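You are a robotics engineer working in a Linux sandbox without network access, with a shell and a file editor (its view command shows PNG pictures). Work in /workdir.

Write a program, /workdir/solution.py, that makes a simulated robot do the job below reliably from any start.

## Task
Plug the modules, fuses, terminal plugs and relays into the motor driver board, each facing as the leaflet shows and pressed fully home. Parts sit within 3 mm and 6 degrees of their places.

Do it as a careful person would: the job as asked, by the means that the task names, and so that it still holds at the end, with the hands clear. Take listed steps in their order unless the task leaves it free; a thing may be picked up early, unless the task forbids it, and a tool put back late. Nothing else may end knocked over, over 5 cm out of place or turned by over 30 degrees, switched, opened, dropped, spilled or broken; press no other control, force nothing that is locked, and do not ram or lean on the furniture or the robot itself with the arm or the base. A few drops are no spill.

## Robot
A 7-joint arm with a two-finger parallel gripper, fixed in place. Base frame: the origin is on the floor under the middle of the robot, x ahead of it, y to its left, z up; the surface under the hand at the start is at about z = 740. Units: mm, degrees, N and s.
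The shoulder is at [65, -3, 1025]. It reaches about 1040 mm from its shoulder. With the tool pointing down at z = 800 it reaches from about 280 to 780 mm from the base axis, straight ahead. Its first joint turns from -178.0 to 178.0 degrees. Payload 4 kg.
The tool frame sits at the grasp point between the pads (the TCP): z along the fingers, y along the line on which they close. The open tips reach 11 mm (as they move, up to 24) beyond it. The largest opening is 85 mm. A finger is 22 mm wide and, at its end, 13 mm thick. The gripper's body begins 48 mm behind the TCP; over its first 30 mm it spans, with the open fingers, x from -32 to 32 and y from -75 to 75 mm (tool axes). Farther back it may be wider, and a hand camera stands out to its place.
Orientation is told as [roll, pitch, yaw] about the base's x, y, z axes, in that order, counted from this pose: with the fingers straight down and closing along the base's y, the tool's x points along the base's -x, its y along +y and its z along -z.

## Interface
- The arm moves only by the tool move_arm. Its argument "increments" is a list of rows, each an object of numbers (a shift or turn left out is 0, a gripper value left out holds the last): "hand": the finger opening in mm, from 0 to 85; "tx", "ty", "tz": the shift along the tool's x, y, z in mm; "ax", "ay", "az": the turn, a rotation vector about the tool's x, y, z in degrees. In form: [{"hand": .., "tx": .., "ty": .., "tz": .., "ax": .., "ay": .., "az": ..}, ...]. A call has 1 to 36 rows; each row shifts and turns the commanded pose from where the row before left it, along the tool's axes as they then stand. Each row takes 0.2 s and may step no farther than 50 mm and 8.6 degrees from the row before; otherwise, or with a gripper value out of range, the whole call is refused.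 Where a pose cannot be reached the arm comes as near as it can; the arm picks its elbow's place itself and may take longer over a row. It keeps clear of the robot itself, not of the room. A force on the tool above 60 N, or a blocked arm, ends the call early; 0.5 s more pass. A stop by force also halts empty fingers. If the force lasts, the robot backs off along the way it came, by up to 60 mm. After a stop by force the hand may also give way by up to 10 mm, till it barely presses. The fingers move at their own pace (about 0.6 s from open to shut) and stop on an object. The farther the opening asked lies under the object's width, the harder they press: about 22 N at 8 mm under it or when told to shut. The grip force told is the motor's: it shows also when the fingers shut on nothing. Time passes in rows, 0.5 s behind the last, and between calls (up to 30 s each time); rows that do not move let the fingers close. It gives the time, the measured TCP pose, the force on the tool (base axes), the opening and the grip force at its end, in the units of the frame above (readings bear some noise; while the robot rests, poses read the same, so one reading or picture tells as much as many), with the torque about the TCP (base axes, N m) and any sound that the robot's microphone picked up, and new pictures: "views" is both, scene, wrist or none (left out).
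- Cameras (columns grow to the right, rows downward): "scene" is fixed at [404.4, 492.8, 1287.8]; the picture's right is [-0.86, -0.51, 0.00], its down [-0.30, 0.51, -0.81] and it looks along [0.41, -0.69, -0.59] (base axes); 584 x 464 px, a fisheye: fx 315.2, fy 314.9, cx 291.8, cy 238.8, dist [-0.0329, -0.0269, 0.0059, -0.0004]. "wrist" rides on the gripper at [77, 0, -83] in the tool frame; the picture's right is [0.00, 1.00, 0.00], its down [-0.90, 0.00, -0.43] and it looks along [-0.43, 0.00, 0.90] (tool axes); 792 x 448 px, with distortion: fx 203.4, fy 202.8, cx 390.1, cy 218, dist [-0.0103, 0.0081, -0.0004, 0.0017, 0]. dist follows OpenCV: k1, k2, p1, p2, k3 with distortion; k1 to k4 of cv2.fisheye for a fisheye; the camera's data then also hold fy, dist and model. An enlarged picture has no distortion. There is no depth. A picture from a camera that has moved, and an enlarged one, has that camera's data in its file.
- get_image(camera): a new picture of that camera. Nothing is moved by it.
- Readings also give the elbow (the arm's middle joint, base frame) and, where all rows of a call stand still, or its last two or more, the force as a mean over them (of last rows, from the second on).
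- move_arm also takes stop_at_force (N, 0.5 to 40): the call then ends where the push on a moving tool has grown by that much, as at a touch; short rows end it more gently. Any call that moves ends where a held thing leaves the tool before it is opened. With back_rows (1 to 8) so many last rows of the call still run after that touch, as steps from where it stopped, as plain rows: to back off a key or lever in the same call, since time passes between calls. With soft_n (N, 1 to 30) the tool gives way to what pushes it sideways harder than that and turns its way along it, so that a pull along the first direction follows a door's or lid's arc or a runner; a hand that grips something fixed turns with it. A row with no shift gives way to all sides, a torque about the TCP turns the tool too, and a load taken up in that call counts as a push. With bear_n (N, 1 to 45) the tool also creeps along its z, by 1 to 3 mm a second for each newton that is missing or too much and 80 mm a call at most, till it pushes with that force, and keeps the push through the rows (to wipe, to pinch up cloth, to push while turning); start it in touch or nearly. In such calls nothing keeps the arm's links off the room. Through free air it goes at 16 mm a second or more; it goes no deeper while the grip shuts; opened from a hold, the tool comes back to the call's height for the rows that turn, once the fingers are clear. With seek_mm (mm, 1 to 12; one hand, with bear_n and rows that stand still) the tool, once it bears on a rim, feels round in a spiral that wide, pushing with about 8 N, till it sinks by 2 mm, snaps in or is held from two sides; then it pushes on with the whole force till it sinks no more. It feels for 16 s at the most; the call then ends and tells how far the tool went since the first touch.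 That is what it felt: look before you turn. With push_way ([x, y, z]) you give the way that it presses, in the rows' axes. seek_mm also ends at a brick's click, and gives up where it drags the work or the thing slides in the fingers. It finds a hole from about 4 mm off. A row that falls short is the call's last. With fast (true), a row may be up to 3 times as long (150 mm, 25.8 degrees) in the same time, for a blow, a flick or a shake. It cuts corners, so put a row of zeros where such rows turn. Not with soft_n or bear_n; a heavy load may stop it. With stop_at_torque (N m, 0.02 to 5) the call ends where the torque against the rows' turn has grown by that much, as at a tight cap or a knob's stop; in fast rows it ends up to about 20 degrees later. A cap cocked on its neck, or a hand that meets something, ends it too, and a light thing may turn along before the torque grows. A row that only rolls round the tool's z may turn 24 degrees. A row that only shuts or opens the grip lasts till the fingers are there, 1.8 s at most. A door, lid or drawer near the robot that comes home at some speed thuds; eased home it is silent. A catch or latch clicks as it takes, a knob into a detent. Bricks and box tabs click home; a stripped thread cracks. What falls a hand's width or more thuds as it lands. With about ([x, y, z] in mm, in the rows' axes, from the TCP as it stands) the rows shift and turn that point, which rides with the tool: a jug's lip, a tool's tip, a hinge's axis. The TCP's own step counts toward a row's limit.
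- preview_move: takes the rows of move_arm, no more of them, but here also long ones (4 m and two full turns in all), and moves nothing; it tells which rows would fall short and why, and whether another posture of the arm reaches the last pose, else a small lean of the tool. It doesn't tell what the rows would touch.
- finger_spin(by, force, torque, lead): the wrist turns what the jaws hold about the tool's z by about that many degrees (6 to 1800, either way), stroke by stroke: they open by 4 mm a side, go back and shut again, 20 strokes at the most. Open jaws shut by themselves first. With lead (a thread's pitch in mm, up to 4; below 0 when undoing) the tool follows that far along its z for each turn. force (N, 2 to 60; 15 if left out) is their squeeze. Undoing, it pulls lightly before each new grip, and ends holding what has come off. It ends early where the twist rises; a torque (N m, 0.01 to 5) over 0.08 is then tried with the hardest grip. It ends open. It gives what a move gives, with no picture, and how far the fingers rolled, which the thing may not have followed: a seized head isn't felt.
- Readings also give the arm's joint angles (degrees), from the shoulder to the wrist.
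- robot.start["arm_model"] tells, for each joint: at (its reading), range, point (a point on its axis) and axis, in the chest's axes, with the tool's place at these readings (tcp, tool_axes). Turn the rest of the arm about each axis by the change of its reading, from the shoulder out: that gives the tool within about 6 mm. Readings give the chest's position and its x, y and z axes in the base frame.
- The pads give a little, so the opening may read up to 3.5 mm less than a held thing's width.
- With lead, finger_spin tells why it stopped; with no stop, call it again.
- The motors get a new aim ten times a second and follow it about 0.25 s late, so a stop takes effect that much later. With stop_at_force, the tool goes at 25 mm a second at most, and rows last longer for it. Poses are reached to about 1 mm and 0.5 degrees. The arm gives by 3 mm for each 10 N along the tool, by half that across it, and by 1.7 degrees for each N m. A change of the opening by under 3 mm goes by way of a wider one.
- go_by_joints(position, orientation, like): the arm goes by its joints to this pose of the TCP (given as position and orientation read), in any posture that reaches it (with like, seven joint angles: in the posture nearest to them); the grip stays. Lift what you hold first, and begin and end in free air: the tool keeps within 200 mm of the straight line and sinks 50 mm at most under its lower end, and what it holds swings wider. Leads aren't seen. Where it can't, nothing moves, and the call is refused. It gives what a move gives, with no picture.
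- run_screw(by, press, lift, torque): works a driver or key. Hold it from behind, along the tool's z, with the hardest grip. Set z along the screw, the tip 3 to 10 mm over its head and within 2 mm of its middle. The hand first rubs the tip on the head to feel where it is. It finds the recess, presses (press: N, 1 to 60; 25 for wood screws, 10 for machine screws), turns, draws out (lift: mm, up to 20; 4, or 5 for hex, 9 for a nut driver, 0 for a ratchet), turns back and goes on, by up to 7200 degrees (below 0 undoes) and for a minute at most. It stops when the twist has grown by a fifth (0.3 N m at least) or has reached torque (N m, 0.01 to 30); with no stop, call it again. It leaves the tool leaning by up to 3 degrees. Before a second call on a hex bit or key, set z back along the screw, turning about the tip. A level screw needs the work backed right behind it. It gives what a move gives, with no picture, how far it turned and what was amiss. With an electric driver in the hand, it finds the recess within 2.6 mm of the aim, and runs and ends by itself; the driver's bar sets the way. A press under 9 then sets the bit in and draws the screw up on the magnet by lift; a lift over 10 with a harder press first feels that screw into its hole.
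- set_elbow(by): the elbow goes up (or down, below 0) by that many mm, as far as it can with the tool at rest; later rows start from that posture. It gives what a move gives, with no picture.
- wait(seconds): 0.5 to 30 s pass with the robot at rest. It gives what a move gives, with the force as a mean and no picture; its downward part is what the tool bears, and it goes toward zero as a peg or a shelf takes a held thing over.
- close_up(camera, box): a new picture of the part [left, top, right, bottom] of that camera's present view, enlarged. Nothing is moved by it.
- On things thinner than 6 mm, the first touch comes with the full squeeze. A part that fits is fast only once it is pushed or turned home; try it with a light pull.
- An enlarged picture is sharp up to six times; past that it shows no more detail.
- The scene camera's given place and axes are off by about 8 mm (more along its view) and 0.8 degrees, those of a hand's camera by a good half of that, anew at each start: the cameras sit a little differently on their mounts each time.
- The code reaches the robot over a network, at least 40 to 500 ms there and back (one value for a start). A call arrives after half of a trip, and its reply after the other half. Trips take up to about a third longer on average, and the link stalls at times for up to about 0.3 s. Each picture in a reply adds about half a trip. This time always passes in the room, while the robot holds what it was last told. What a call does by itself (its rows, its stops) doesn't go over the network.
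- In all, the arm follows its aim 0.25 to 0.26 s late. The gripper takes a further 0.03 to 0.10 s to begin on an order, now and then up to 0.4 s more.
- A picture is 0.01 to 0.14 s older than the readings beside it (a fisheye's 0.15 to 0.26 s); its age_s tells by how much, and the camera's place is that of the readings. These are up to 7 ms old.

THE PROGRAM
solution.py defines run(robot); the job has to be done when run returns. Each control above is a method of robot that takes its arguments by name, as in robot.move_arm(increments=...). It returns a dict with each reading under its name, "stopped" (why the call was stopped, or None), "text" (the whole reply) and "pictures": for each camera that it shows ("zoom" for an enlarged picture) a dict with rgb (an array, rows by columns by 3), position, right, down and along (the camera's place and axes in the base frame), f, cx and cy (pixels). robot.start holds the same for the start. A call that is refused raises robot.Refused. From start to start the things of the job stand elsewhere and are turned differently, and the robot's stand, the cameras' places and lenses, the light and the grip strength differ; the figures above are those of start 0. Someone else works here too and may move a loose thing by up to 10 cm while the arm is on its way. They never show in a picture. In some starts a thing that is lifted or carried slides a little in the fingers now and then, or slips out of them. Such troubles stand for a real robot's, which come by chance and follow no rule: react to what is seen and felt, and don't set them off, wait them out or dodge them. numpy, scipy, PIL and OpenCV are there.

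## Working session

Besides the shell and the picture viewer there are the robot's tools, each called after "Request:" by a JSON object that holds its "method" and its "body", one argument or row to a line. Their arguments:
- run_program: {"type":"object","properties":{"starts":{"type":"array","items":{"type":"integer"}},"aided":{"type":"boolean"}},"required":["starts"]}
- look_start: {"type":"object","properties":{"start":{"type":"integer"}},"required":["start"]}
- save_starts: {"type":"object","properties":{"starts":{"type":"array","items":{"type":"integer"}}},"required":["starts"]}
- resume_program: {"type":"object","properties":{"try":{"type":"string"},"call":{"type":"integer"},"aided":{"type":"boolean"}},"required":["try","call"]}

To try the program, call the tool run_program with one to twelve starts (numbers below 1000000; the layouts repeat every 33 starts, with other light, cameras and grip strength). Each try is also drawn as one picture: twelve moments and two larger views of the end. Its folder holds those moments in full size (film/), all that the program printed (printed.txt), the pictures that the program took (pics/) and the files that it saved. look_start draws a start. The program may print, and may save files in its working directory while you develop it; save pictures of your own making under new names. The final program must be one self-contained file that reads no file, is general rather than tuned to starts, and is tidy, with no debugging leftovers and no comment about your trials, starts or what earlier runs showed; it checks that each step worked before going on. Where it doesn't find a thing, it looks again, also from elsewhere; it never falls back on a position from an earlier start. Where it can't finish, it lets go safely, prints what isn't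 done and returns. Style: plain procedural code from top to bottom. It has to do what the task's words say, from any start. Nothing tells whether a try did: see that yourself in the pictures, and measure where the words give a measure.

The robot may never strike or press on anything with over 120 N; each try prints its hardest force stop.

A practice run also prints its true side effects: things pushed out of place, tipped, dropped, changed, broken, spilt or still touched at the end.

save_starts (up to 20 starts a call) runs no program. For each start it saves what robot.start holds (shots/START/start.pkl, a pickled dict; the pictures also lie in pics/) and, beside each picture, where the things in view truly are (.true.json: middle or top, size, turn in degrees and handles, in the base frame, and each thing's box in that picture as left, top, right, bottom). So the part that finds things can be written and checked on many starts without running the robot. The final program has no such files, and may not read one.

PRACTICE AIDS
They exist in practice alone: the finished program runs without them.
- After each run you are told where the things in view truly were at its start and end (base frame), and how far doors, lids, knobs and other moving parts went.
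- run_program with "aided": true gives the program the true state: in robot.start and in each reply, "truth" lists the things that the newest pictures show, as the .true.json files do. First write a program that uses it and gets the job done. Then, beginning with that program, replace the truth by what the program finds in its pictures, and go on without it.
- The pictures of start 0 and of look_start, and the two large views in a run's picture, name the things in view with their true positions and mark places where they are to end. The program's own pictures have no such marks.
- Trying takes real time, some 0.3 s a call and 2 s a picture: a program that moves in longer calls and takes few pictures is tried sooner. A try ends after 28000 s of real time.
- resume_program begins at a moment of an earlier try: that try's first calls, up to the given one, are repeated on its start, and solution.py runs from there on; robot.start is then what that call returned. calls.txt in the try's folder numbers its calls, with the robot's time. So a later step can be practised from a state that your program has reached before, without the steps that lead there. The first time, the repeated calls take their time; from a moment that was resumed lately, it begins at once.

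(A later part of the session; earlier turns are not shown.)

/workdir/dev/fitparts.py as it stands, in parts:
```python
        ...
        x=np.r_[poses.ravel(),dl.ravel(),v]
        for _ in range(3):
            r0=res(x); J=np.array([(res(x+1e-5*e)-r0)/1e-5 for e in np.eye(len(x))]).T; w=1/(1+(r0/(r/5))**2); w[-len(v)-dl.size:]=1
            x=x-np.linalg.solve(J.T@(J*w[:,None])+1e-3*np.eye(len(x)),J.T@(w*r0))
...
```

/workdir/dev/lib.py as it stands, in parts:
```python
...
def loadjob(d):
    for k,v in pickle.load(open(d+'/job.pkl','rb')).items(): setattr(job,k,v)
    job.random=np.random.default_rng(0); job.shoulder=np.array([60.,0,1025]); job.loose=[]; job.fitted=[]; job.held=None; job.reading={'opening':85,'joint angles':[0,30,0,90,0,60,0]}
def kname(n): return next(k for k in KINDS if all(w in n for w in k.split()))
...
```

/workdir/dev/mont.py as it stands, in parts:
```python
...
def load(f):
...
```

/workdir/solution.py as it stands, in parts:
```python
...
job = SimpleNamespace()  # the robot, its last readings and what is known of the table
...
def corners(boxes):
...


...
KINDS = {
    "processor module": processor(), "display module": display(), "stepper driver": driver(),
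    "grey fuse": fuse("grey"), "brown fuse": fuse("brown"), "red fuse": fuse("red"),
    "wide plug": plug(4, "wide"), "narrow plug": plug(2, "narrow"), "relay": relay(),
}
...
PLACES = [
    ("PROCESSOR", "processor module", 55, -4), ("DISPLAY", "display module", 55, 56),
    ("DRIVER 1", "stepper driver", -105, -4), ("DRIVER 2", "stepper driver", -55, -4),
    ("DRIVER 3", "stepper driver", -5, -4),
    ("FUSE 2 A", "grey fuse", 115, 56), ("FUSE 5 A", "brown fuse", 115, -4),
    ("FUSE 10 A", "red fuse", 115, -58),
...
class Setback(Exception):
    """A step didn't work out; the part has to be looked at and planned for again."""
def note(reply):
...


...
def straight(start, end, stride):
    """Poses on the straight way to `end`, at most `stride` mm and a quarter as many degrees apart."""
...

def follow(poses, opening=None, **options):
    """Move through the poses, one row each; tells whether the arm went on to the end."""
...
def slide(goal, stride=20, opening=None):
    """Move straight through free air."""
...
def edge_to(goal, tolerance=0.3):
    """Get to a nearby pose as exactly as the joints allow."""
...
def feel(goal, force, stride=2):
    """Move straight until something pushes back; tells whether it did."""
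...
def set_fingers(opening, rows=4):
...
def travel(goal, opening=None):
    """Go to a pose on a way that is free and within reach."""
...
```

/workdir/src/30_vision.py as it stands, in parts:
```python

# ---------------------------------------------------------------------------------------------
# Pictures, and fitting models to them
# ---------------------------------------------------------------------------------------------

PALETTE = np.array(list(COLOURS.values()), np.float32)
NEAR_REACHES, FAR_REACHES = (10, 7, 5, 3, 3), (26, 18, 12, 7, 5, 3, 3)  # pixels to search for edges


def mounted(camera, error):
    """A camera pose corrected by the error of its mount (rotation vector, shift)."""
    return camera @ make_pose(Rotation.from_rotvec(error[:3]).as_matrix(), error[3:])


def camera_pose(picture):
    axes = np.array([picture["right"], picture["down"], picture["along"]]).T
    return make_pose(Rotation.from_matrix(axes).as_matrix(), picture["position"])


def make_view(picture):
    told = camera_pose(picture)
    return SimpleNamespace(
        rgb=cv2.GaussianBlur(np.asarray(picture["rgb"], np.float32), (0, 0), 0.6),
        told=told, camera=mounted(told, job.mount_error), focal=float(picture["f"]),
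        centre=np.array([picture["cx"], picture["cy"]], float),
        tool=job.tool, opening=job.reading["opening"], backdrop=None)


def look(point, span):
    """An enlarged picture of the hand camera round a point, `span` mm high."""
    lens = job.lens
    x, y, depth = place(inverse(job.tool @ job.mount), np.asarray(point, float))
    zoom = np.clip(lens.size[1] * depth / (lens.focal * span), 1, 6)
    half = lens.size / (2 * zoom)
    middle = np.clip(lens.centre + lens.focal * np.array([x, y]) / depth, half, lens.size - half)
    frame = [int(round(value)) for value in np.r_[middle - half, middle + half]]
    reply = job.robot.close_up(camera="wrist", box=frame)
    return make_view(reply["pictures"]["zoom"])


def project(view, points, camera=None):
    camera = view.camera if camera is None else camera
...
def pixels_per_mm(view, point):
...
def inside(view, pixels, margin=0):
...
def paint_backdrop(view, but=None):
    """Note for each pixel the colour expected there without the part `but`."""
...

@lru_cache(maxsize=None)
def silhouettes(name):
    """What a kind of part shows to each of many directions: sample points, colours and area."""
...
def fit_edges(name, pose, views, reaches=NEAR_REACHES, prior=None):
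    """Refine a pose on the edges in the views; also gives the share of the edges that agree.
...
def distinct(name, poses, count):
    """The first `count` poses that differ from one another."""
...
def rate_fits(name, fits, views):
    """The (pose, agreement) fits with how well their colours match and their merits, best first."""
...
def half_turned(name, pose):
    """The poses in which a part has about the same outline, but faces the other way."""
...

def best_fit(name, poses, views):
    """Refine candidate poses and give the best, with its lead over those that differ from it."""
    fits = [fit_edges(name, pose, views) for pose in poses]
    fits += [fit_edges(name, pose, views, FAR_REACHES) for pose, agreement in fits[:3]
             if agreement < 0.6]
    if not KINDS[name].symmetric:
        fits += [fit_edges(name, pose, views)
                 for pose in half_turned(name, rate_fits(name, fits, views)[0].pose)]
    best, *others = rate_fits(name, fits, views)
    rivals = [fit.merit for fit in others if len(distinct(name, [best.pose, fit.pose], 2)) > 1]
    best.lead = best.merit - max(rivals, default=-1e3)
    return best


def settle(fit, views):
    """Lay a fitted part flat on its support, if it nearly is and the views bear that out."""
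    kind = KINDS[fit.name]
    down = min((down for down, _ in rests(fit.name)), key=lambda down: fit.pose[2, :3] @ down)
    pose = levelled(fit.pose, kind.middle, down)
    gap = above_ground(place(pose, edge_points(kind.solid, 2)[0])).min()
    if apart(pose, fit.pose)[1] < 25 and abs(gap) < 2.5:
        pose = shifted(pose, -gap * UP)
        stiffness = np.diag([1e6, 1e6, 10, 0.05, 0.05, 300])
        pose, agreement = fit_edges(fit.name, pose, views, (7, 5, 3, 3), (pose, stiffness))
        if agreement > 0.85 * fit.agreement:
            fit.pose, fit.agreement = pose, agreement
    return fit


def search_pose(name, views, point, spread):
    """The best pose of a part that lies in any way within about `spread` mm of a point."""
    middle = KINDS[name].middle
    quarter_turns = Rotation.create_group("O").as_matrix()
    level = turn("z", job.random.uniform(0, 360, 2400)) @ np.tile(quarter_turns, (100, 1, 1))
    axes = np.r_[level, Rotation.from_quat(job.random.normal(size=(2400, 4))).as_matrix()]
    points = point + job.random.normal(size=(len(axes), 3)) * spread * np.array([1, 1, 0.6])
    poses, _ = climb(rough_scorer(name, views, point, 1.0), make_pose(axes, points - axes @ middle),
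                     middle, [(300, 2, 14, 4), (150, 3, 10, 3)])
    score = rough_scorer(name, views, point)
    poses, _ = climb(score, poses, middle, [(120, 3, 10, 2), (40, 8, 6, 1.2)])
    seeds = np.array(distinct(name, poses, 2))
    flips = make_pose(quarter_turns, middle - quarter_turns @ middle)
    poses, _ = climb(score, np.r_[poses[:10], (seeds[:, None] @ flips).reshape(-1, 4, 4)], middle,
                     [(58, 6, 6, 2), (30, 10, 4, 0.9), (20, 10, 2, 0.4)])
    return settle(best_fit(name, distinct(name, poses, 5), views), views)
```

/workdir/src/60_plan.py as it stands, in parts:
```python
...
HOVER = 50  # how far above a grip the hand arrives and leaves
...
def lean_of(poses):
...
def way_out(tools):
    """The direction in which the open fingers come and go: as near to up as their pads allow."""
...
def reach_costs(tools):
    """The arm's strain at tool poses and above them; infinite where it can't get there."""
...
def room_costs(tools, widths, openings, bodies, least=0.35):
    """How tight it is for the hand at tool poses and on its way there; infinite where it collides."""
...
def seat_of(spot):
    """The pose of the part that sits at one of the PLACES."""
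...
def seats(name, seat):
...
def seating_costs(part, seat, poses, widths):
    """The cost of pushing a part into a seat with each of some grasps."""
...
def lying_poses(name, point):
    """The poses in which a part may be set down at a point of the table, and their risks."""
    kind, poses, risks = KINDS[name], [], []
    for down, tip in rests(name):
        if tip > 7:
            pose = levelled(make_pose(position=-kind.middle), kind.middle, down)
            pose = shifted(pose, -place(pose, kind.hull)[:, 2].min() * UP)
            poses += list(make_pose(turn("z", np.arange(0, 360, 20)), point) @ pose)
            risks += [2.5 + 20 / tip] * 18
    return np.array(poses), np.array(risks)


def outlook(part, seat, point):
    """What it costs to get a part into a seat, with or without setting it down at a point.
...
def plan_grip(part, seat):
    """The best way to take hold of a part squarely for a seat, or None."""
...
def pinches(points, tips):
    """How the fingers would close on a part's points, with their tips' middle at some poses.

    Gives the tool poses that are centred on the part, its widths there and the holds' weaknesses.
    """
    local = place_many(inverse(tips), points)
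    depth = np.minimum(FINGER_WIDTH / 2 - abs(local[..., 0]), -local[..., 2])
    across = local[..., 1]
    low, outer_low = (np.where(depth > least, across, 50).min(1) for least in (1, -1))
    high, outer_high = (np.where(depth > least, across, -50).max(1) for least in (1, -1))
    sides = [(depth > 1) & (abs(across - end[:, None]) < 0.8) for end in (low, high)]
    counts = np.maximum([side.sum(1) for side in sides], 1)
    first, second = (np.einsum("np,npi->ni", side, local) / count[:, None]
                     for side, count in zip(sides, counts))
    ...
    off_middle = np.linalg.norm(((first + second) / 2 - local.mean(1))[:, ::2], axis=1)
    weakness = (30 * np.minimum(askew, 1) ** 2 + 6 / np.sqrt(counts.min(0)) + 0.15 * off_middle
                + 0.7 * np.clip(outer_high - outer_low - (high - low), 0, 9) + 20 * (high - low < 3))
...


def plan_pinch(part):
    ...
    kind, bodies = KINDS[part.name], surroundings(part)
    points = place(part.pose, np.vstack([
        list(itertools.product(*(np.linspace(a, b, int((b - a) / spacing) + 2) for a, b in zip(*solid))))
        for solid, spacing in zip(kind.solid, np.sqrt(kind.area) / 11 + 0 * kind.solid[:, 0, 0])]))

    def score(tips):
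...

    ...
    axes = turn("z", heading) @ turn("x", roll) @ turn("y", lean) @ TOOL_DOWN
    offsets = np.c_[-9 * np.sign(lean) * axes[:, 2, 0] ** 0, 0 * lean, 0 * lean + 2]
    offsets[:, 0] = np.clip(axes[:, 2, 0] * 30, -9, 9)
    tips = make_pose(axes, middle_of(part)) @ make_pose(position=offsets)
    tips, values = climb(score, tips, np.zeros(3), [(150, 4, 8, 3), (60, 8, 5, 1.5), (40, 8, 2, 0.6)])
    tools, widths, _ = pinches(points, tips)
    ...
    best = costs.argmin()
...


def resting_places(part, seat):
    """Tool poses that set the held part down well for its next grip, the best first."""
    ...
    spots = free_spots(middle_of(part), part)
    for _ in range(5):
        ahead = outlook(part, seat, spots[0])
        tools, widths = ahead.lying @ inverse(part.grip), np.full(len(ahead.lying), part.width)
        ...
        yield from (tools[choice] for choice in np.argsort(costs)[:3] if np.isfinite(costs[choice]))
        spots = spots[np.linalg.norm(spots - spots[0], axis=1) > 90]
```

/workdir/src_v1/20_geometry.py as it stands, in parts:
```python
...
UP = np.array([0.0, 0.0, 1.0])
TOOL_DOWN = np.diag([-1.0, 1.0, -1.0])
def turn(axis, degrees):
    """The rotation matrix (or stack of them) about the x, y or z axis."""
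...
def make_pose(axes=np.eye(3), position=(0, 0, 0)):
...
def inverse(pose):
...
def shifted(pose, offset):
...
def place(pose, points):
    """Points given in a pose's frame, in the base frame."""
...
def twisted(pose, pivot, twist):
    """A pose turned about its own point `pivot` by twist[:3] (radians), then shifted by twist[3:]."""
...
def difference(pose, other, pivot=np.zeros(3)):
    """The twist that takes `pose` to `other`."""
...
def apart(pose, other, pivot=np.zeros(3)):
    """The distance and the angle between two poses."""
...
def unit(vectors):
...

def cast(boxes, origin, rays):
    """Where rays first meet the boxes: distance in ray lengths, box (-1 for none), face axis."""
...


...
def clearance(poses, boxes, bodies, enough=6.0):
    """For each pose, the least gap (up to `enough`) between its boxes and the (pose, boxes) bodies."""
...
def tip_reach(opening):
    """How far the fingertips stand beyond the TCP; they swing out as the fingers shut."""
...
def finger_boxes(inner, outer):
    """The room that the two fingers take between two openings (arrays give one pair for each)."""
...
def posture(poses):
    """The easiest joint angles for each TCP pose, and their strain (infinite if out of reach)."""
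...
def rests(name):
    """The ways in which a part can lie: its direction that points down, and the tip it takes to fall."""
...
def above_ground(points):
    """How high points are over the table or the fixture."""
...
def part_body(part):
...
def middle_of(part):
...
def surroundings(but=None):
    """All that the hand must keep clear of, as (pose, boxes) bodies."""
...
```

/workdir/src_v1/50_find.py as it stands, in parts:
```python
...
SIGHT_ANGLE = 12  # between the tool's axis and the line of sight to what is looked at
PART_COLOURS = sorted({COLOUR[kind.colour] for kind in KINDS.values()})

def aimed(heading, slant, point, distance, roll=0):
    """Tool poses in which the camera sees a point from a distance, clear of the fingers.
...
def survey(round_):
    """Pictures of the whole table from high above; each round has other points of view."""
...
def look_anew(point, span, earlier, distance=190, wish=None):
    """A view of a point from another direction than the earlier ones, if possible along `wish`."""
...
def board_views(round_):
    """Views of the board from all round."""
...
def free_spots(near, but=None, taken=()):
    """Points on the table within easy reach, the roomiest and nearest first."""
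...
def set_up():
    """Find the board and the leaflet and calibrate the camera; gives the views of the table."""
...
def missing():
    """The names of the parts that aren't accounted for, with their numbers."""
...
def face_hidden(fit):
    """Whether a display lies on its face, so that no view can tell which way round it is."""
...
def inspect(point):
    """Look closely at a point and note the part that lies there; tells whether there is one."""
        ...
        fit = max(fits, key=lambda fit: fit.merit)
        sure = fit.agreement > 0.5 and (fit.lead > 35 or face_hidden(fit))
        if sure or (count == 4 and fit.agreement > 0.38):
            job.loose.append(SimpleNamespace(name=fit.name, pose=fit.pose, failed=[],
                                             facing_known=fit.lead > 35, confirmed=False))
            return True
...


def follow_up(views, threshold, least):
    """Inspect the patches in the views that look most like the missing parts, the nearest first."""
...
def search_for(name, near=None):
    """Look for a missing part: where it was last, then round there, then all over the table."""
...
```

```bash
cd /workdir; python3 - <<'E'
def sub(f,a,b,cnt=1):
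    s=open(f).read(); assert s.count(a)>=1,(f,a); open(f,'w').write(s.replace(a,b,cnt))
f='src/60_plan.py'
sub(f,'''    points = place(part.pose, np.vstack([
        list(itertools.product(*(np.linspace(a, b, int((b - a) / spacing) + 2) for a, b in zip(*solid))))
        for solid, spacing in zip(kind.solid, np.sqrt(kind.area) / 11 + 0 * kind.solid[:, 0, 0])]))
''','''    points = place(part.pose, filling(kind.solid, np.sqrt(kind.area) / 11))
''')
sub(f,'''    offsets = np.c_[-9 * np.sign(lean) * axes[:, 2, 0] ** 0, 0 * lean, 0 * lean + 2]
    offsets[:, 0] = np.clip(axes[:, 2, 0] * 30, -9, 9)
    tips = make_pose(axes, middle_of(part)) @ make_pose(position=offsets)
''','''    corner_first = np.clip(30 * axes[:, 2:, 0], -9, 9) * axes[:, :, 0] + 2 * axes[:, :, 2]
    tips = make_pose(axes, middle_of(part) + corner_first)
''')
sub(f,"6 / np.sqrt(counts.min(0))","9 / np.sqrt(counts.min(0))")
sub(f,'''    for down, tip in rests(name):
        if tip > 7:''','''    for index, (down, tip) in enumerate(rests(name)):
        if tip > 7:''')
sub(f,"risks += [2.5 + 20 / tip] * 18","risks += [2.5 + 20 / tip + 4 * job.toppled[name, index]] * 18")
sub(f,'''        spots = spots[np.linalg.norm(spots - spots[0], axis=1) > 90]
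''','''        spots = spots[np.linalg.norm(spots - spots[0], axis=1) > 90]
    yield from places_as_it_hangs(part)


def places_as_it_hangs(part):
    """Tool poses that bring the held part down on a free spot without tipping it."""
    middle, tips = middle_of(part), corners(finger_boxes(part.width, part.width)).reshape(-1, 3)
    lowest = np.r_[place(part.pose, KINDS[part.name].hull), place(job.tool, tips)][:, 2].min()
    hanging = shifted(job.tool, -np.r_[middle[:2], lowest - 0.5])
    for spot in free_spots(middle, part)[:60:12]:
        tools = make_pose(turn("z", np.arange(0, 360, 20)), spot) @ hanging
        widths = np.full(len(tools), part.width)
        costs = reach_costs(tools) + room_costs(tools, widths, widths + 8, surroundings(part), -3)
        if np.isfinite(costs.min()):
            yield tools[costs.argmin()]
''')
sub(f,'''    for _ in range(5):
        ahead = outlook(part, seat, spots[0])''','''    for _ in range(3):
        ahead = outlook(part, seat, spots[0])''')
f='src/20_geometry.py'
sub(f,'''def cast(boxes, origin, rays):''','''def filling(boxes, spacing):
    """Points that fill the boxes, their faces included."""
    spans = [[np.linspace(a, b, int((b - a) / spacing) + 2) for a, b in zip(*ends)] for ends in boxes]
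    return np.array([point for span in spans for point in itertools.product(*span)])


def cast(boxes, origin, rays):''')
sub(f,'''@lru_cache(maxsize=None)
def relief():''','''def rest_of(name, pose):
    """The number of the way to lie that is nearest to a pose."""
    return int(np.argmin([pose[2, :3] @ down for down, _ in rests(name)]))


@lru_cache(maxsize=None)
def relief():''')
f='src/30_vision.py'
sub(f,'''    down = min((down for down, _ in rests(fit.name)), key=lambda down: fit.pose[2, :3] @ down)
''','''    down, _ = rests(fit.name)[rest_of(fit.name, fit.pose)]
''')
sub(f,'''def search_pose(name, views, point, spread):
    """The best pose of a part that lies in any way within about `spread` mm of a point."""''','''def search_pose(name, views, point, spread, guesses=()):
    """The best pose of a part that lies in any way within about `spread` mm of a point."""''')
sub(f,"best_fit(name, distinct(name, poses, 5), views)","best_fit(name, [*guesses, *distinct(name, poses, 5)], views)")
f='src/50_find.py'
sub(f,'''        sure = fit.agreement > 0.5 and (fit.lead > 35 or face_hidden(fit))''','''        sure = fit.agreement > 0.5 and (fit.lead > CLEAR_LEAD or face_hidden(fit))''')
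sub(f,'''failed=[],
                                             facing_known=fit.lead > 35, confirmed=False))''','''failed=[],
                                             lead=fit.lead, confirmed=False))''')
sub(f,'''PART_COLOURS =''','''CLEAR_LEAD = 70  # the lead in merit at which a fit is trusted to face the right way
PART_COLOURS =''')
open('src/70_work.py','w').write('''

# ---------------------------------------------------------------------------------------------
# Picking, setting down and plugging in
# ---------------------------------------------------------------------------------------------

SQUEEZE = 10  # how far under a part's width the fingers are told to shut
# Where the pins feel for their slots, along the pads and across them.
FEELING = [(0, 0), (0, 0), (1.6, 0), (-1.6, 0), (0, 1.3), (0, -1.3), (3, 0), (-3, 0)]


def without(parts, part):
    return [other for other in parts if other is not part]


def view_of(part):
    view = look(middle_of(part), 70)
    paint_backdrop(view, part)
    return view


def shift_seen(part):
    """How far a loose part lies from where it was seen, judged from here; None if it is gone."""
    stiffness = np.diag([3000.0] * 3 + [2, 2, 300])
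    pose, agreement = fit_edges(part.name, part.pose, [view_of(part)], prior=(part.pose, stiffness))
    twist = difference(part.pose, pose, KINDS[part.name].middle)
    if agreement < 0.33 or np.linalg.norm(twist[3:]) > 1.8 or apart(pose, part.pose)[1] > 6:
        return np.zeros(3) if part.confirmed else None
    return twist[3:] * [1, 1, 0] * (0.6 if agreement > 0.6 else 0)


def pick(plan):
    """Take hold of a loose part and lift it."""
    part, out = plan.part, way_out(plan.tool)
    part.failed.append(plan.tool)
    travel(shifted(plan.tool, HOVER * out), plan.opening)
    shift = shift_seen(part)
    if shift is None:
        part.failed.pop()
        raise Setback("it isn't where it was")
    part.pose, tool = shifted(part.pose, shift), shifted(plan.tool, shift)
    slide(shifted(tool, 30 * out))
    if not feel(shifted(tool, 4 * out), 4, stride=4):
        feel(tool, 3, stride=1)
    if job.reading["stopped"] and apart(job.tool, tool)[0] > 2.5:
        raise Setback("the fingers met something on their way down")
    edge_to(tool, 0.45 if KINDS[part.name].symmetric else 0.7)
    part.grip = inverse(job.tool) @ part.pose
    part.grip[1, 3] = (inverse(tool) @ part.pose)[1, 3]
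    set_fingers(max(plan.width - SQUEEZE, 0))
    part.width, part.first_grip = job.reading["opening"], part.grip
    if not max(plan.width - 6, 2) < part.width < plan.width + 3:
        set_fingers(plan.opening)
        raise Setback("the fingers didn't close on it as planned")
    job.held = part
    slide(shifted(tool, 6 * UP), stride=3)
    slide(shifted(tool, HOVER * UP), stride=15)
    measure_grip(part)


def measure_grip(part):
    """See how the held part sits in the fingers, where it may slide, turn or jam askew.

    Gives the fit, with its lead over the part facing the other way.
    """
    name, middle, view = part.name, KINDS[part.name].middle, view_of(part)
    axes, expected = np.kron(np.eye(2), job.tool[:3, :3]), job.tool @ part.first_grip
    firm, loose = ((expected, axes @ np.diag(stiffness) @ axes.T)
                   for stiffness in ([2e4, 2000, 2e4, 4, 10, 4], [300, 30, 300, 0.5, 10, 0.5]))
    sight, closing = unit(middle_of(part) - view.camera[:3, 3]), job.tool[:3, 1]
    slips = np.array([np.r_[np.radians(askew * sight + turned * closing), slid * np.cross(sight, closing)]
                      for askew, turned, slid in itertools.product((0, -8, 8), (0, -20, 20), (0, -3, 3))])
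    fits = [fit_edges(name, expected, [view], prior=firm)]
    fits += [fit_edges(name, pose, [view], prior=loose) for pose in twisted(expected, middle, slips)]
    rated = rate_fits(name, fits, [view])
    fit = next(fit for fit in rated if fit.pose is fits[0][0])
    if rated[0].merit > fit.merit + 0.1 * KINDS[name].area and rated[0].agreement > fit.agreement - 0.05:
        fit = rated[0]
        part.first_grip = inverse(job.tool) @ fit.pose
    part.pose, part.grip = fit.pose, inverse(job.tool) @ fit.pose
    fit.lead = facing_lead(fit, [view])
    return fit


def let_go(part, spare):
    """Ease off, open the fingers by `spare` mm and draw them away."""
    follow([shifted(job.tool, 0.2 * UP)] * 2)
    job.held = None
    set_fingers(min(part.width + spare, 85), rows=3)
    start, out = job.aim, way_out(job.aim)
    slide(shifted(start, 10 * out), stride=5)
    slide(shifted(start, HOVER * out))


def lower_until_touch(goal):
    if not feel(shifted(goal, 5 * UP), 4, stride=4):
        feel(shifted(goal, -3 * UP), 2.5, stride=0.8)


def put_aside(part):
    """Set the held part down on a free stretch of the table, so that it can be gripped better."""
    seat = next(seat_of(spot) for spot in job.todo if spot[1] == part.name)
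    for tool in resting_places(part, seat):
        lying = tool @ part.grip
        try:
            travel(shifted(tool, HOVER * UP))
        except Setback:
            if job.held is None:
                raise
            continue
        measure_grip(part)
        if apart(lying @ inverse(part.grip), tool)[1] < 10:
            tool = lying @ inverse(part.grip)
        slide(shifted(tool, 25 * UP))
        lower_until_touch(tool)
        let_go(part, 10)
        return
    raise Setback("there is no place to set it down")


def pushes(home, start, stride):
    """Push down in steps from `start` mm above the tool pose `home`, giving way to the side.

    After each step it gives the tool's height above `home` and the force; it ends at a snap.
    """
    idle, aside = np.array(job.reading["ft_force"]), np.zeros(3)
    outward = unit((home[:3, 3] - job.shoulder) * [1, 1, 0])
    force, job.snapped = np.zeros(3), False
    for height in np.arange(start - stride, -40, -stride):
        goal = shifted(home, aside + height * UP - 0.06 * max(force[2], 0) * outward)
        moved = follow(straight(job.aim, goal, stride / 2 + 0.1) + [goal])
        force = job.reading["ft_force"] - idle
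        yield job.tool[2, 3] - home[2, 3], force[2]
        if job.snapped or not moved:
            return
        aside[:2] += force[:2] / 8 * (force[2] > 2)


def push_in(home, pins):
    """Push the held part's pins into the slots under them; tells whether they went in."""
    touch = None
    for height, force in pushes(home, pins + 1, 2.5):
        if job.snapped:
            return True
        if force < 2.5 and height < pins - 4.5:
            return False
        if touch is None and force > 2:
            touch = height
        if force > 15 and touch - height < 0.9:
            return False
        if force > 22:
            return True
    return False


def in_socket(name, pose, seat):
    """Whether a part at some pose has its pins in the socket and faces the right way."""
    x, y, height = (inverse(seat) @ pose)[:3, 3]
    return (np.hypot(x, y) < 2.2 and -3 < height < KINDS[name].pin_length - 0.5
            and min(apart(pose, turned)[1] for turned in seats(name, seat)) < 14)


def best_seat(part, seat):
    """The seat, turned by half a turn if that suits the grip; None if the grip doesn't allow it."""
    poses, widths = inverse(part.grip)[None], np.array([part.width])
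    costs = [seating_costs(part, shifted(pose, 3 * UP), poses, widths)[0]
             for pose in seats(part.name, seat)]
    return seats(part.name, seat)[np.argmin(costs)] if np.isfinite(min(costs)) else None


def plug_in(part, seat):
    """Feel the held part into its socket and let go of it there; tells whether that worked."""
    pins, seat = KINDS[part.name].pin_length, best_seat(part, seat)
    if seat is None:
        return False
    travel(shifted(seat @ inverse(part.grip), (pins + 40) * UP))
    for along, across in FEELING:
        slide(shifted(seat @ inverse(part.grip), (pins + 14) * UP))
        fit = measure_grip(part)
        if fit.agreement < 0.25 or min(part.lead, 200) + fit.lead < 0 or best_seat(part, seat) is None:
            return False
        home = seat @ inverse(part.grip)
        closing = unit(home[:3, 1] * [1, 1, 0])
        home = shifted(home, along * np.cross(closing, UP) + across * closing)
        slide(shifted(home, (pins + 12) * UP), stride=8)
        if feel(shifted(home, (pins + 3) * UP), 4, stride=3):
            slide(shifted(job.tool, 15 * UP), stride=5)
            continue
        edge_to(shifted(home, (pins + 2.5) * UP), 0.8)
        if push_in(home, pins):
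            if not job.snapped:
                follow([shifted(job.tool, -1.5 * UP)] * 2)
                measure_grip(part)
            if job.snapped or in_socket(part.name, part.pose, seat):
                let_go(part, 8)
                part.pose = seat
                return True
        slide(shifted(job.tool, (pins + 6) * UP), stride=4)
    return False


def looks_home(part, views):
    """Whether a plugged part shows in the views as it should at its seat."""
    stiffness = np.diag([3000, 3000, 3000, 5, 5, 5])
    fit, = rate_fits(part.name, [fit_edges(part.name, part.pose, views, prior=(part.pose, stiffness))],
                     views)
    distance, angle = apart(fit.pose, part.pose)
    return (fit.agreement > 0.4 and fit.match > 0.3 and distance < 2.2 and angle < 5
            and facing_lead(fit, views) > -30)


def press_home(part):
    """Press a part that stands in its socket with the fingertips; tells whether it feels home."""
    opening, top = KINDS[part.name].press
    turns = turn("z", [0, 180] if opening else [0, 180, 90, 270]) @ TOOL_DOWN
    tools = part.pose @ make_pose(turns, (top + tip_reach(opening)) * UP)
    openings = np.full(len(tools), opening)
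    costs = reach_costs(tools) + room_costs(tools, openings, openings, surroundings(part))
    costs += abs(posture(tools)[0] - job.reading["joint angles"]).max(1) / 200
    home = tools[costs.argmin()]
    travel(shifted(home, 45 * UP), opening)
    slide(shifted(home, 14 * UP))
    touched = feel(shifted(home, -2.5 * UP), 3, stride=2)
    height = job.tool[2, 3] - home[2, 3]
    if touched and height < KINDS[part.name].pin_length + 2:
        for height, force in pushes(home, height, 4):
            if force > 28 or height < -3:
                break
    slide(shifted(job.tool, 8 * UP), stride=4)
    slide(shifted(home, HOVER * UP))
    return touched and (job.snapped and abs(height) < 2.5 or -1.6 < height < 0.8)


def make_sure(part):
    """Look at a plugged part from two sides and press it; tells whether it is home."""
    views = []
    for _ in range(2):
        views.append(look_anew(middle_of(part), 80, views))
        paint_backdrop(views[-1], part)
    fit = search_pose(part.name, views, middle_of(part), 4, [part.pose, shifted(part.pose, 3 * UP)])
    if fit.agreement > 0.45 and fit.match > 0.3 and not in_socket(part.name, fit.pose, part.pose):
        return False
    return press_home(part)


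def get_free():
    """After a setback: put down what is still held and lift the hand clear of everything."""
    part = job.held
    if part is not None:
        height = above_ground(place(part.pose, KINDS[part.name].hull)).min()
        try:
            lower_until_touch(shifted(job.tool, -max(height, 0) * UP))
            let_go(part, 10)
        except Setback:
            pass
    tips = place(job.tool, corners(finger_boxes(0, 85)).reshape(-1, 3))[:, 2].min()
    if tips < job.table + HOVER:
        slide(shifted(job.tool, (job.table + HOVER + 5 - tips) * UP), stride=8)


def look_again(part):
    """Forget where a part was and find it afresh; gives it if it is near its old place."""
    job.loose, job.fitted = without(job.loose, part), without(job.fitted, part)
    point, known = middle_of(part), len(job.loose)
    if not (above_ground(point) < 30 and inspect(point) and part.name not in missing()):
        search_for(part.name, point)
    for found in job.loose[known:]:
        if found.name == part.name and np.linalg.norm(middle_of(found) - point) < 30:
            if apart(found.pose, part.pose)[0] < 2.5:
                found.failed, found.confirmed = part.failed, True
            return found
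    return None


def choose(name, seat):
    """A plan for the next grip that brings one of a kind of part nearer to a seat, or None.

    What lies on the socket is taken away first; a part that can't be gripped squarely is
    pinched and moved, or else its neighbours are.
    """
    room = KINDS[name].solid + [[-2, -2, 0], [2, 2, 30]]
    in_the_way = [part for part in job.loose if clearance(seat[None], room, [part_body(part)])[0] < 0]
    parts = sorted((part for part in job.loose if part.name == name),
                   key=lambda part: apart(part.pose, job.tool)[0] + 300 * len(part.failed))
    for part in in_the_way[:1] or parts:
        plan = plan_grip(part, seat) if part.name == name else None
        if plan is not None:
            return plan
    neighbours = [other for part in parts for other in job.loose
                  if other is not part and apart(part.pose, other.pose)[0] < 80]
    return next(filter(None, map(plan_pinch, in_the_way + parts + neighbours)), None)


def note_fitted(part, seat):
    part.pose = seat
    job.loose, job.fitted = without(job.loose, part), job.fitted + [part]


def fit_part(spot):
    """Get a part into one of the PLACES; tells whether it is home."""
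    label, name, _, _ = spot
    seat = seat_of(spot)
    for attempt in range(14):
        if attempt == 8:
            job.loose = []
            follow_up(survey(1), 1.0, -2.5)
        if not any(part.name == name for part in job.loose):
            search_for(name)
        part = next((part for part in job.loose
                     if part.name == name and in_socket(name, part.pose, seat)), None)
        plan, set_down = None if part else choose(name, seat), False
        if not part and not plan:
            return False
        part = part or plan.part
        try:
            if plan:
                pick(plan)
                set_down = not (plan.direct and plug_in(part, seat))
            if set_down:
                put_aside(part)
            else:
                note_fitted(part, seat)
                if plan and job.snapped and looks_home(part, [view_of(part)]) or make_sure(part):
                    return True
        except Setback as setback:
            print(f"{label}: {setback}")
            get_free()
            set_down = False
        found = look_again(part)
        if set_down and found and rest_of(found.name, found.pose) != rest_of(part.name, part.pose):
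            job.toppled[part.name, rest_of(part.name, part.pose)] += 1
    return False


def review():
    """Look over the board once more; a place whose part doesn't pass goes back on the list."""
    views = board_views(0)
    for spot in [spot for spot in PLACES if spot not in job.todo]:
        part = min(job.fitted, key=lambda part: apart(part.pose, seat_of(spot))[0])
        near = sorted((view for view in views if inside(view, project(view, middle_of(part)), 40)),
                      key=lambda view: -pixels_per_mm(view, middle_of(part)))[:3]
        for view in near:
            paint_backdrop(view, part)
        if not (near and looks_home(part, near) or make_sure(part)):
            job.todo.append(spot)
            look_again(part)


def begin(robot):
    """Note what the robot tells of itself at the start."""
    job.robot, job.random = robot, np.random.default_rng(0)
    job.held, job.board, job.leaflet, job.loose, job.fitted = None, None, None, [], []
    job.todo, job.snapped, job.searches, job.toppled = list(PLACES), False, 0, Counter()
    note(robot.start)
    job.aim = job.tool
    pan, lift = robot.start["arm_model"]["point"][:2]
    chest = make_pose(np.transpose(robot.start["chest axes"]), robot.start["chest position"])
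    job.shoulder = place(chest, np.array([pan[0], pan[1], lift[2]]))
    wrist = robot.start["pictures"]["wrist"]
    job.mount = inverse(job.tool) @ camera_pose(wrist)
    job.lens = SimpleNamespace(size=np.array(wrist["rgb"].shape[1::-1]), focal=wrist["f"],
                               centre=np.array([wrist["cx"], wrist["cy"]]))


def run(robot):
    begin(robot)
    try:
        follow_up(set_up(), 1.0, -2.5)
        for _ in range(3):
            for spot in list(job.todo):
                if fit_part(spot):
                    job.todo.remove(spot)
            review()
            if not job.todo:
                break
        travel(aimed(0, 0, job.board[:3, 3], 280), 85)
    except (Setback, robot.Refused) as setback:
        print(f"Stopped: {setback}")
        get_free()
    print("Not done: " + ", ".join(spot[0] for spot in job.todo) if job.todo else "All parts are home.")
''')
f='src/30_vision.py'
sub(f,'''def best_fit(name, poses, views):''','''def facing_lead(fit, views):
    """How much more merit a fit has than the same part facing the other way."""
    if KINDS[fit.name].symmetric:
        return CLEAR_LEAD
    twins = [fit_edges(fit.name, pose, views) for pose in half_turned(fit.name, fit.pose)]
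    rated = rate_fits(fit.name, [(fit.pose, fit.agreement)] + twins, views)
    own = next(other.merit for other in rated if other.pose is fit.pose)
    return own - max(other.merit for other in rated if other.pose is not fit.pose)


def best_fit(name, poses, views):''')
sub(f,'''NEAR_REACHES, FAR''','''CLEAR_LEAD = 70  # the lead in merit at which a fit is trusted to face the right way
NEAR_REACHES, FAR''')
sub('src/50_find.py','''CLEAR_LEAD = 70  # the lead in merit at which a fit is trusted to face the right way
''','')
E
cat > dev/trace.py <<'E'


import pickle, time, traceback, copy
np.set_printoptions(precision=2,suppress=True,linewidth=200)
DEV=SimpleNamespace(n=0,depth=0,last=None,calls=0,pics=0,steps=None)
def LOG(*a):
    with open('log.txt','a') as f: print('%6.1f'%job.reading['time'],' '*DEV.depth,*a,file=f)
def state():
    return {k:v for k,v in vars(job).items() if k not in('robot','reading','random')}|{'reading':{k:v for k,v in job.reading.items() if k not in('pictures','arm_model')}}
def savev(name,view):
    v=SimpleNamespace(**{k:x for k,x in vars(view).items() if k not in('backdrop','blockers','rgb')}); v.rgb=view.rgb.round().clip(0,255).astype(np.uint8); v.job=state()
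    pickle.dump(v,open(name+'.pkl','wb'))
def dump(name): pickle.dump(state(),open(name+'.pkl','wb'))
def desc(p): return '%s %s tilt %.0f yaw %.0f'%(p.name,middle_of(p).round(1),np.degrees(np.arccos(np.clip(p.pose[2,2],-1,1))),np.degrees(np.arctan2(p.pose[1,0],p.pose[0,0])))
def wrap(name,before=None,after=None):
    f=globals()[name]
    def g(*a,**k):
        if before: 
            t=before(*a,**k)
            if t is not None: LOG(name,t)
        DEV.depth+=1
        try: r=f(*a,**k)
        except Setback as e:
            DEV.depth-=1
            if not getattr(e,'logged',0): LOG(name,'SETBACK',e); e.logged=1
            raise
        DEV.depth-=1
        if after:
            t=after(r,*a,**k)
            if t is not None: LOG(name,'->',t)
        return r
    globals()[name]=g
def _look(r,*a,**k):
    DEV.n+=1; r.n=DEV.n; savev('v%03d'%DEV.n,r); DEV.last=r
wrap('look',None,_look)
def _note(r,reply):
    st=str(reply.get('stopped') or ''); h=reply.get('heard')
    if (h and h!='snap') or (st and 'as much as was asked' not in st): return 'HEARD %s STOPPED %s F %s open %s'%(h,st[:90],reply['ft_force'],reply['opening'])
wrap('note',None,_note)
def _fe(r,*a,**k): DEV.fe=r
wrap('fit_edges',None,_fe)
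def _rf(r,*a): DEV.rf=getattr(DEV,'rf',[])[-3:]+[r]
wrap('rate_fits',None,_rf)
def _fl(r,*a): DEV.fl=r
wrap('facing_lead',None,_fl)
wrap('calibrate',None,lambda r,*a:'%s board %s'%(r,job.board[:3,3]))
wrap('set_up',None,lambda r:dump('job') or 'table %.2f leaflet %s'%(job.table,job.leaflet[:3,3]))
wrap('search_pose',None,lambda r,n,v,*a:'%s v%s agree %.2f match %.2f lead %.0f merit %.0f'%(desc(r),[x.n for x in v],r.agreement,r.match,r.lead,r.merit))
wrap('inspect',None,lambda r,p:'FOUND '+desc(job.loose[-1])+' lead %.0f'%job.loose[-1].lead if r else 'NOTHING at %s'%p.round())
wrap('follow_up',None,lambda r,*a:'missing %s'%dict(missing()))
wrap('search_for',lambda *a:a); wrap('survey',lambda *a:a)
wrap('fit_part',lambda s:'=== %s'%s[0],lambda r,s:None if r else 'FAILED')
def _plan(b,p,*a):
    DEV.calls+=1; dump('plan%02d'%DEV.calls)
    if b is None: return '#%d NONE '%DEV.calls+desc(p)
    return '#%d %s cost %.1f %s w%.0f o%.0f lean %.0f/%.0f'%(DEV.calls,desc(p),b.cost,'' if b.direct else 'ASIDE',b.width,b.opening,lean_of(b.tool),lean_of(inverse(p.pose)@b.tool))
wrap('plan_grip',None,_plan); wrap('plan_pinch',None,_plan)
wrap('shift_seen',None,lambda r,p:'%s v%d agree %.2f'%(r,DEV.n,DEV.fe[1]))
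wrap('edge_to',None,lambda r,g,*a:'err %s Fz %.1f'%((job.tool[:3,3]-g[:3,3]).round(1),job.reading['ft_force'][2]))
def _mg0(p): DEV.g=p.first_grip
def _mg(r,p):
    m=KINDS[p.name].middle; d=difference(DEV.g,p.grip,m); return '%s v%d agree %.2f match %.1f lead %.0f r%s t%s open %.1f %s'%(p.name,DEV.n,r.agreement,r.match,r.lead,np.degrees(d[:3]).round(0),d[3:].round(1),job.reading['opening'],'' if p.first_grip is DEV.g else 'SLID')
wrap('measure_grip',_mg0,_mg)
_pushes=pushes
def pushes(*a):
    DEV.steps=[]
    for h,f in _pushes(*a):
        DEV.steps.append('%.1f:%.0f'%(h,f)); yield h,f
wrap('push_in',None,lambda r,home,*a:'%s snap %s off %s | %s'%(r,job.snapped,(job.tool-home)[:3,3].round(1),' '.join(DEV.steps)))
wrap('travel'); wrap('pick'); wrap('plug_in',None,lambda r,*a:None if r else 'FALSE'); wrap('put_aside',None,lambda r,p:desc(p))
def _lh0(p,v): DEV.rf=[]; DEV.fl=np.nan
def _lh(r,p,v):
    f=DEV.rf[0][0]; return '%s %s v%s agree %.2f match %.1f lead %.0f d %s ang %.1f'%('ok' if r else 'DOUBT',p.name,[x.n for x in v],f.agreement,f.match,DEV.fl,(f.pose-p.pose)[:3,3].round(1),apart(f.pose,p.pose)[1])
wrap('looks_home',_lh0,_lh)
def _ph0(p): DEV.steps=[]
wrap('press_home',_ph0,lambda r,p:'%s %s snap %s | %s'%(r,p.name,job.snapped,' '.join(DEV.steps))); wrap('get_free',lambda:''); wrap('make_sure',None,lambda r,p:r); wrap('review',lambda:'')
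_run=run
def run(robot):
    t0=time.process_time()
    try: _run(robot)
    except Exception: LOG(traceback.format_exc()); print('CRASH')
    LOG('END cpu %.0f pics %d todo %s'%(time.process_time()-t0,DEV.n,[s[0] for s in job.todo])); dump('end')
E
sed -i "s/job.held=None; job.reading=/job.held=None; job.toppled=Counter(); job.reading=/" dev/lib.py
cat >> dev/lib.py <<'E'
def loadstate(run,n):
    """view n of a traced run, with the job as it was then"""
    v=pickle.load(open(f'/workdir/runs/{run}/v{n:03d}.pkl','rb')); v.rgb=v.rgb.astype(np.float32); v.backdrop=None
    for k,x in v.job.items(): setattr(job,k,x)
    job.random=np.random.default_rng(0); return v
E
dev/build.sh dev/trace.py; python3 -m pyflakes solution.py 2>/dev/null | head; cat dev/t7.py
```

```text
built 2335
from lib import *
import os
def do(d):
    s=int(d.split('start')[1]); loadjob(d); T=[t for t in truth(s) if t['name']!='leaflet']; out={}
    job.leaflet=find_leaflet([loadv(f) for f in sorted(glob.glob(d+'/s?.pkl'))])
    for i,t in enumerate(T):
        name=kname(t['name']); vs=[loadv(f'{d}/p{i:02d}_{k}.pkl') for k in range(2)]
        for v in vs: paint_backdrop(v)
        f=search_pose(name,vs,np.array(t['centre'])+job.random.normal(size=3)*3,5); out[i]=f
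        e=place(f.pose,KINDS[name].middle)-t['centre']; tilt=np.degrees(np.arccos(f.pose[2,2])); yaw=np.degrees(np.arctan2(f.pose[1,0],f.pose[0,0])); dy=(yaw-t['yaw']+180)%360-180
        if KINDS[name].symmetric: dy=(dy+90)%180-90
        bad=np.linalg.norm(e)>1.8 or abs(tilt-t['tilt'])>3 or (abs(dy)>3 and abs(f.pose[2,0])<.8)
        f.bad=bad
        if bad or f.lead<25 or f.match<1 or f.agreement<.5: print(s,i,name,e,'tilt %.0f/%d dyaw %.0f agree %.2f match %.2f lead %.0f'%(tilt,t['tilt'],dy,f.agreement,f.match,f.lead),'BAD'*int(bad),flush=True)
    pickle.dump(out,open(d+'/fits.pkl','wb'))
if __name__=='__main__':
    from multiprocessing import Pool
    for k in KINDS: silhouettes(k)
    Pool(2).map(do,sys.argv[1:] or sorted(glob.glob('runs/01[12]_*')),1)
```

```bash
cd /workdir; wc -l src/*.py; ls; ls dev
```

```text
   232 src/10_models.py
   282 src/20_geometry.py
   479 src/30_vision.py
   195 src/40_motion.py
   434 src/50_find.py
   251 src/60_plan.py
   380 src/70_work.py
  2253 total
__pycache__
dev
m.png
m2.png
m3.png
pics
runs
shots
solution.py
src
src_v1
start0
ba.py
base.py
build.sh
cal3.pkl
cal3b.pkl
colours.pkl
fit.py
fitboard.py
fitparts.py
fittray.py
geo2.py
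geo3.py
geo4.py
kin.py
leaf.py
learn.py
learn2.py
lib.py
mont.py
mos.py
mos2.py
t1.py
t2.py
t3.py
t4.py
t5.py
t6.py
t7.py
t8.py
t9.py
trace.py
x1.py
x2.py
x_common.py
x_ins.py
x_truth.py
```

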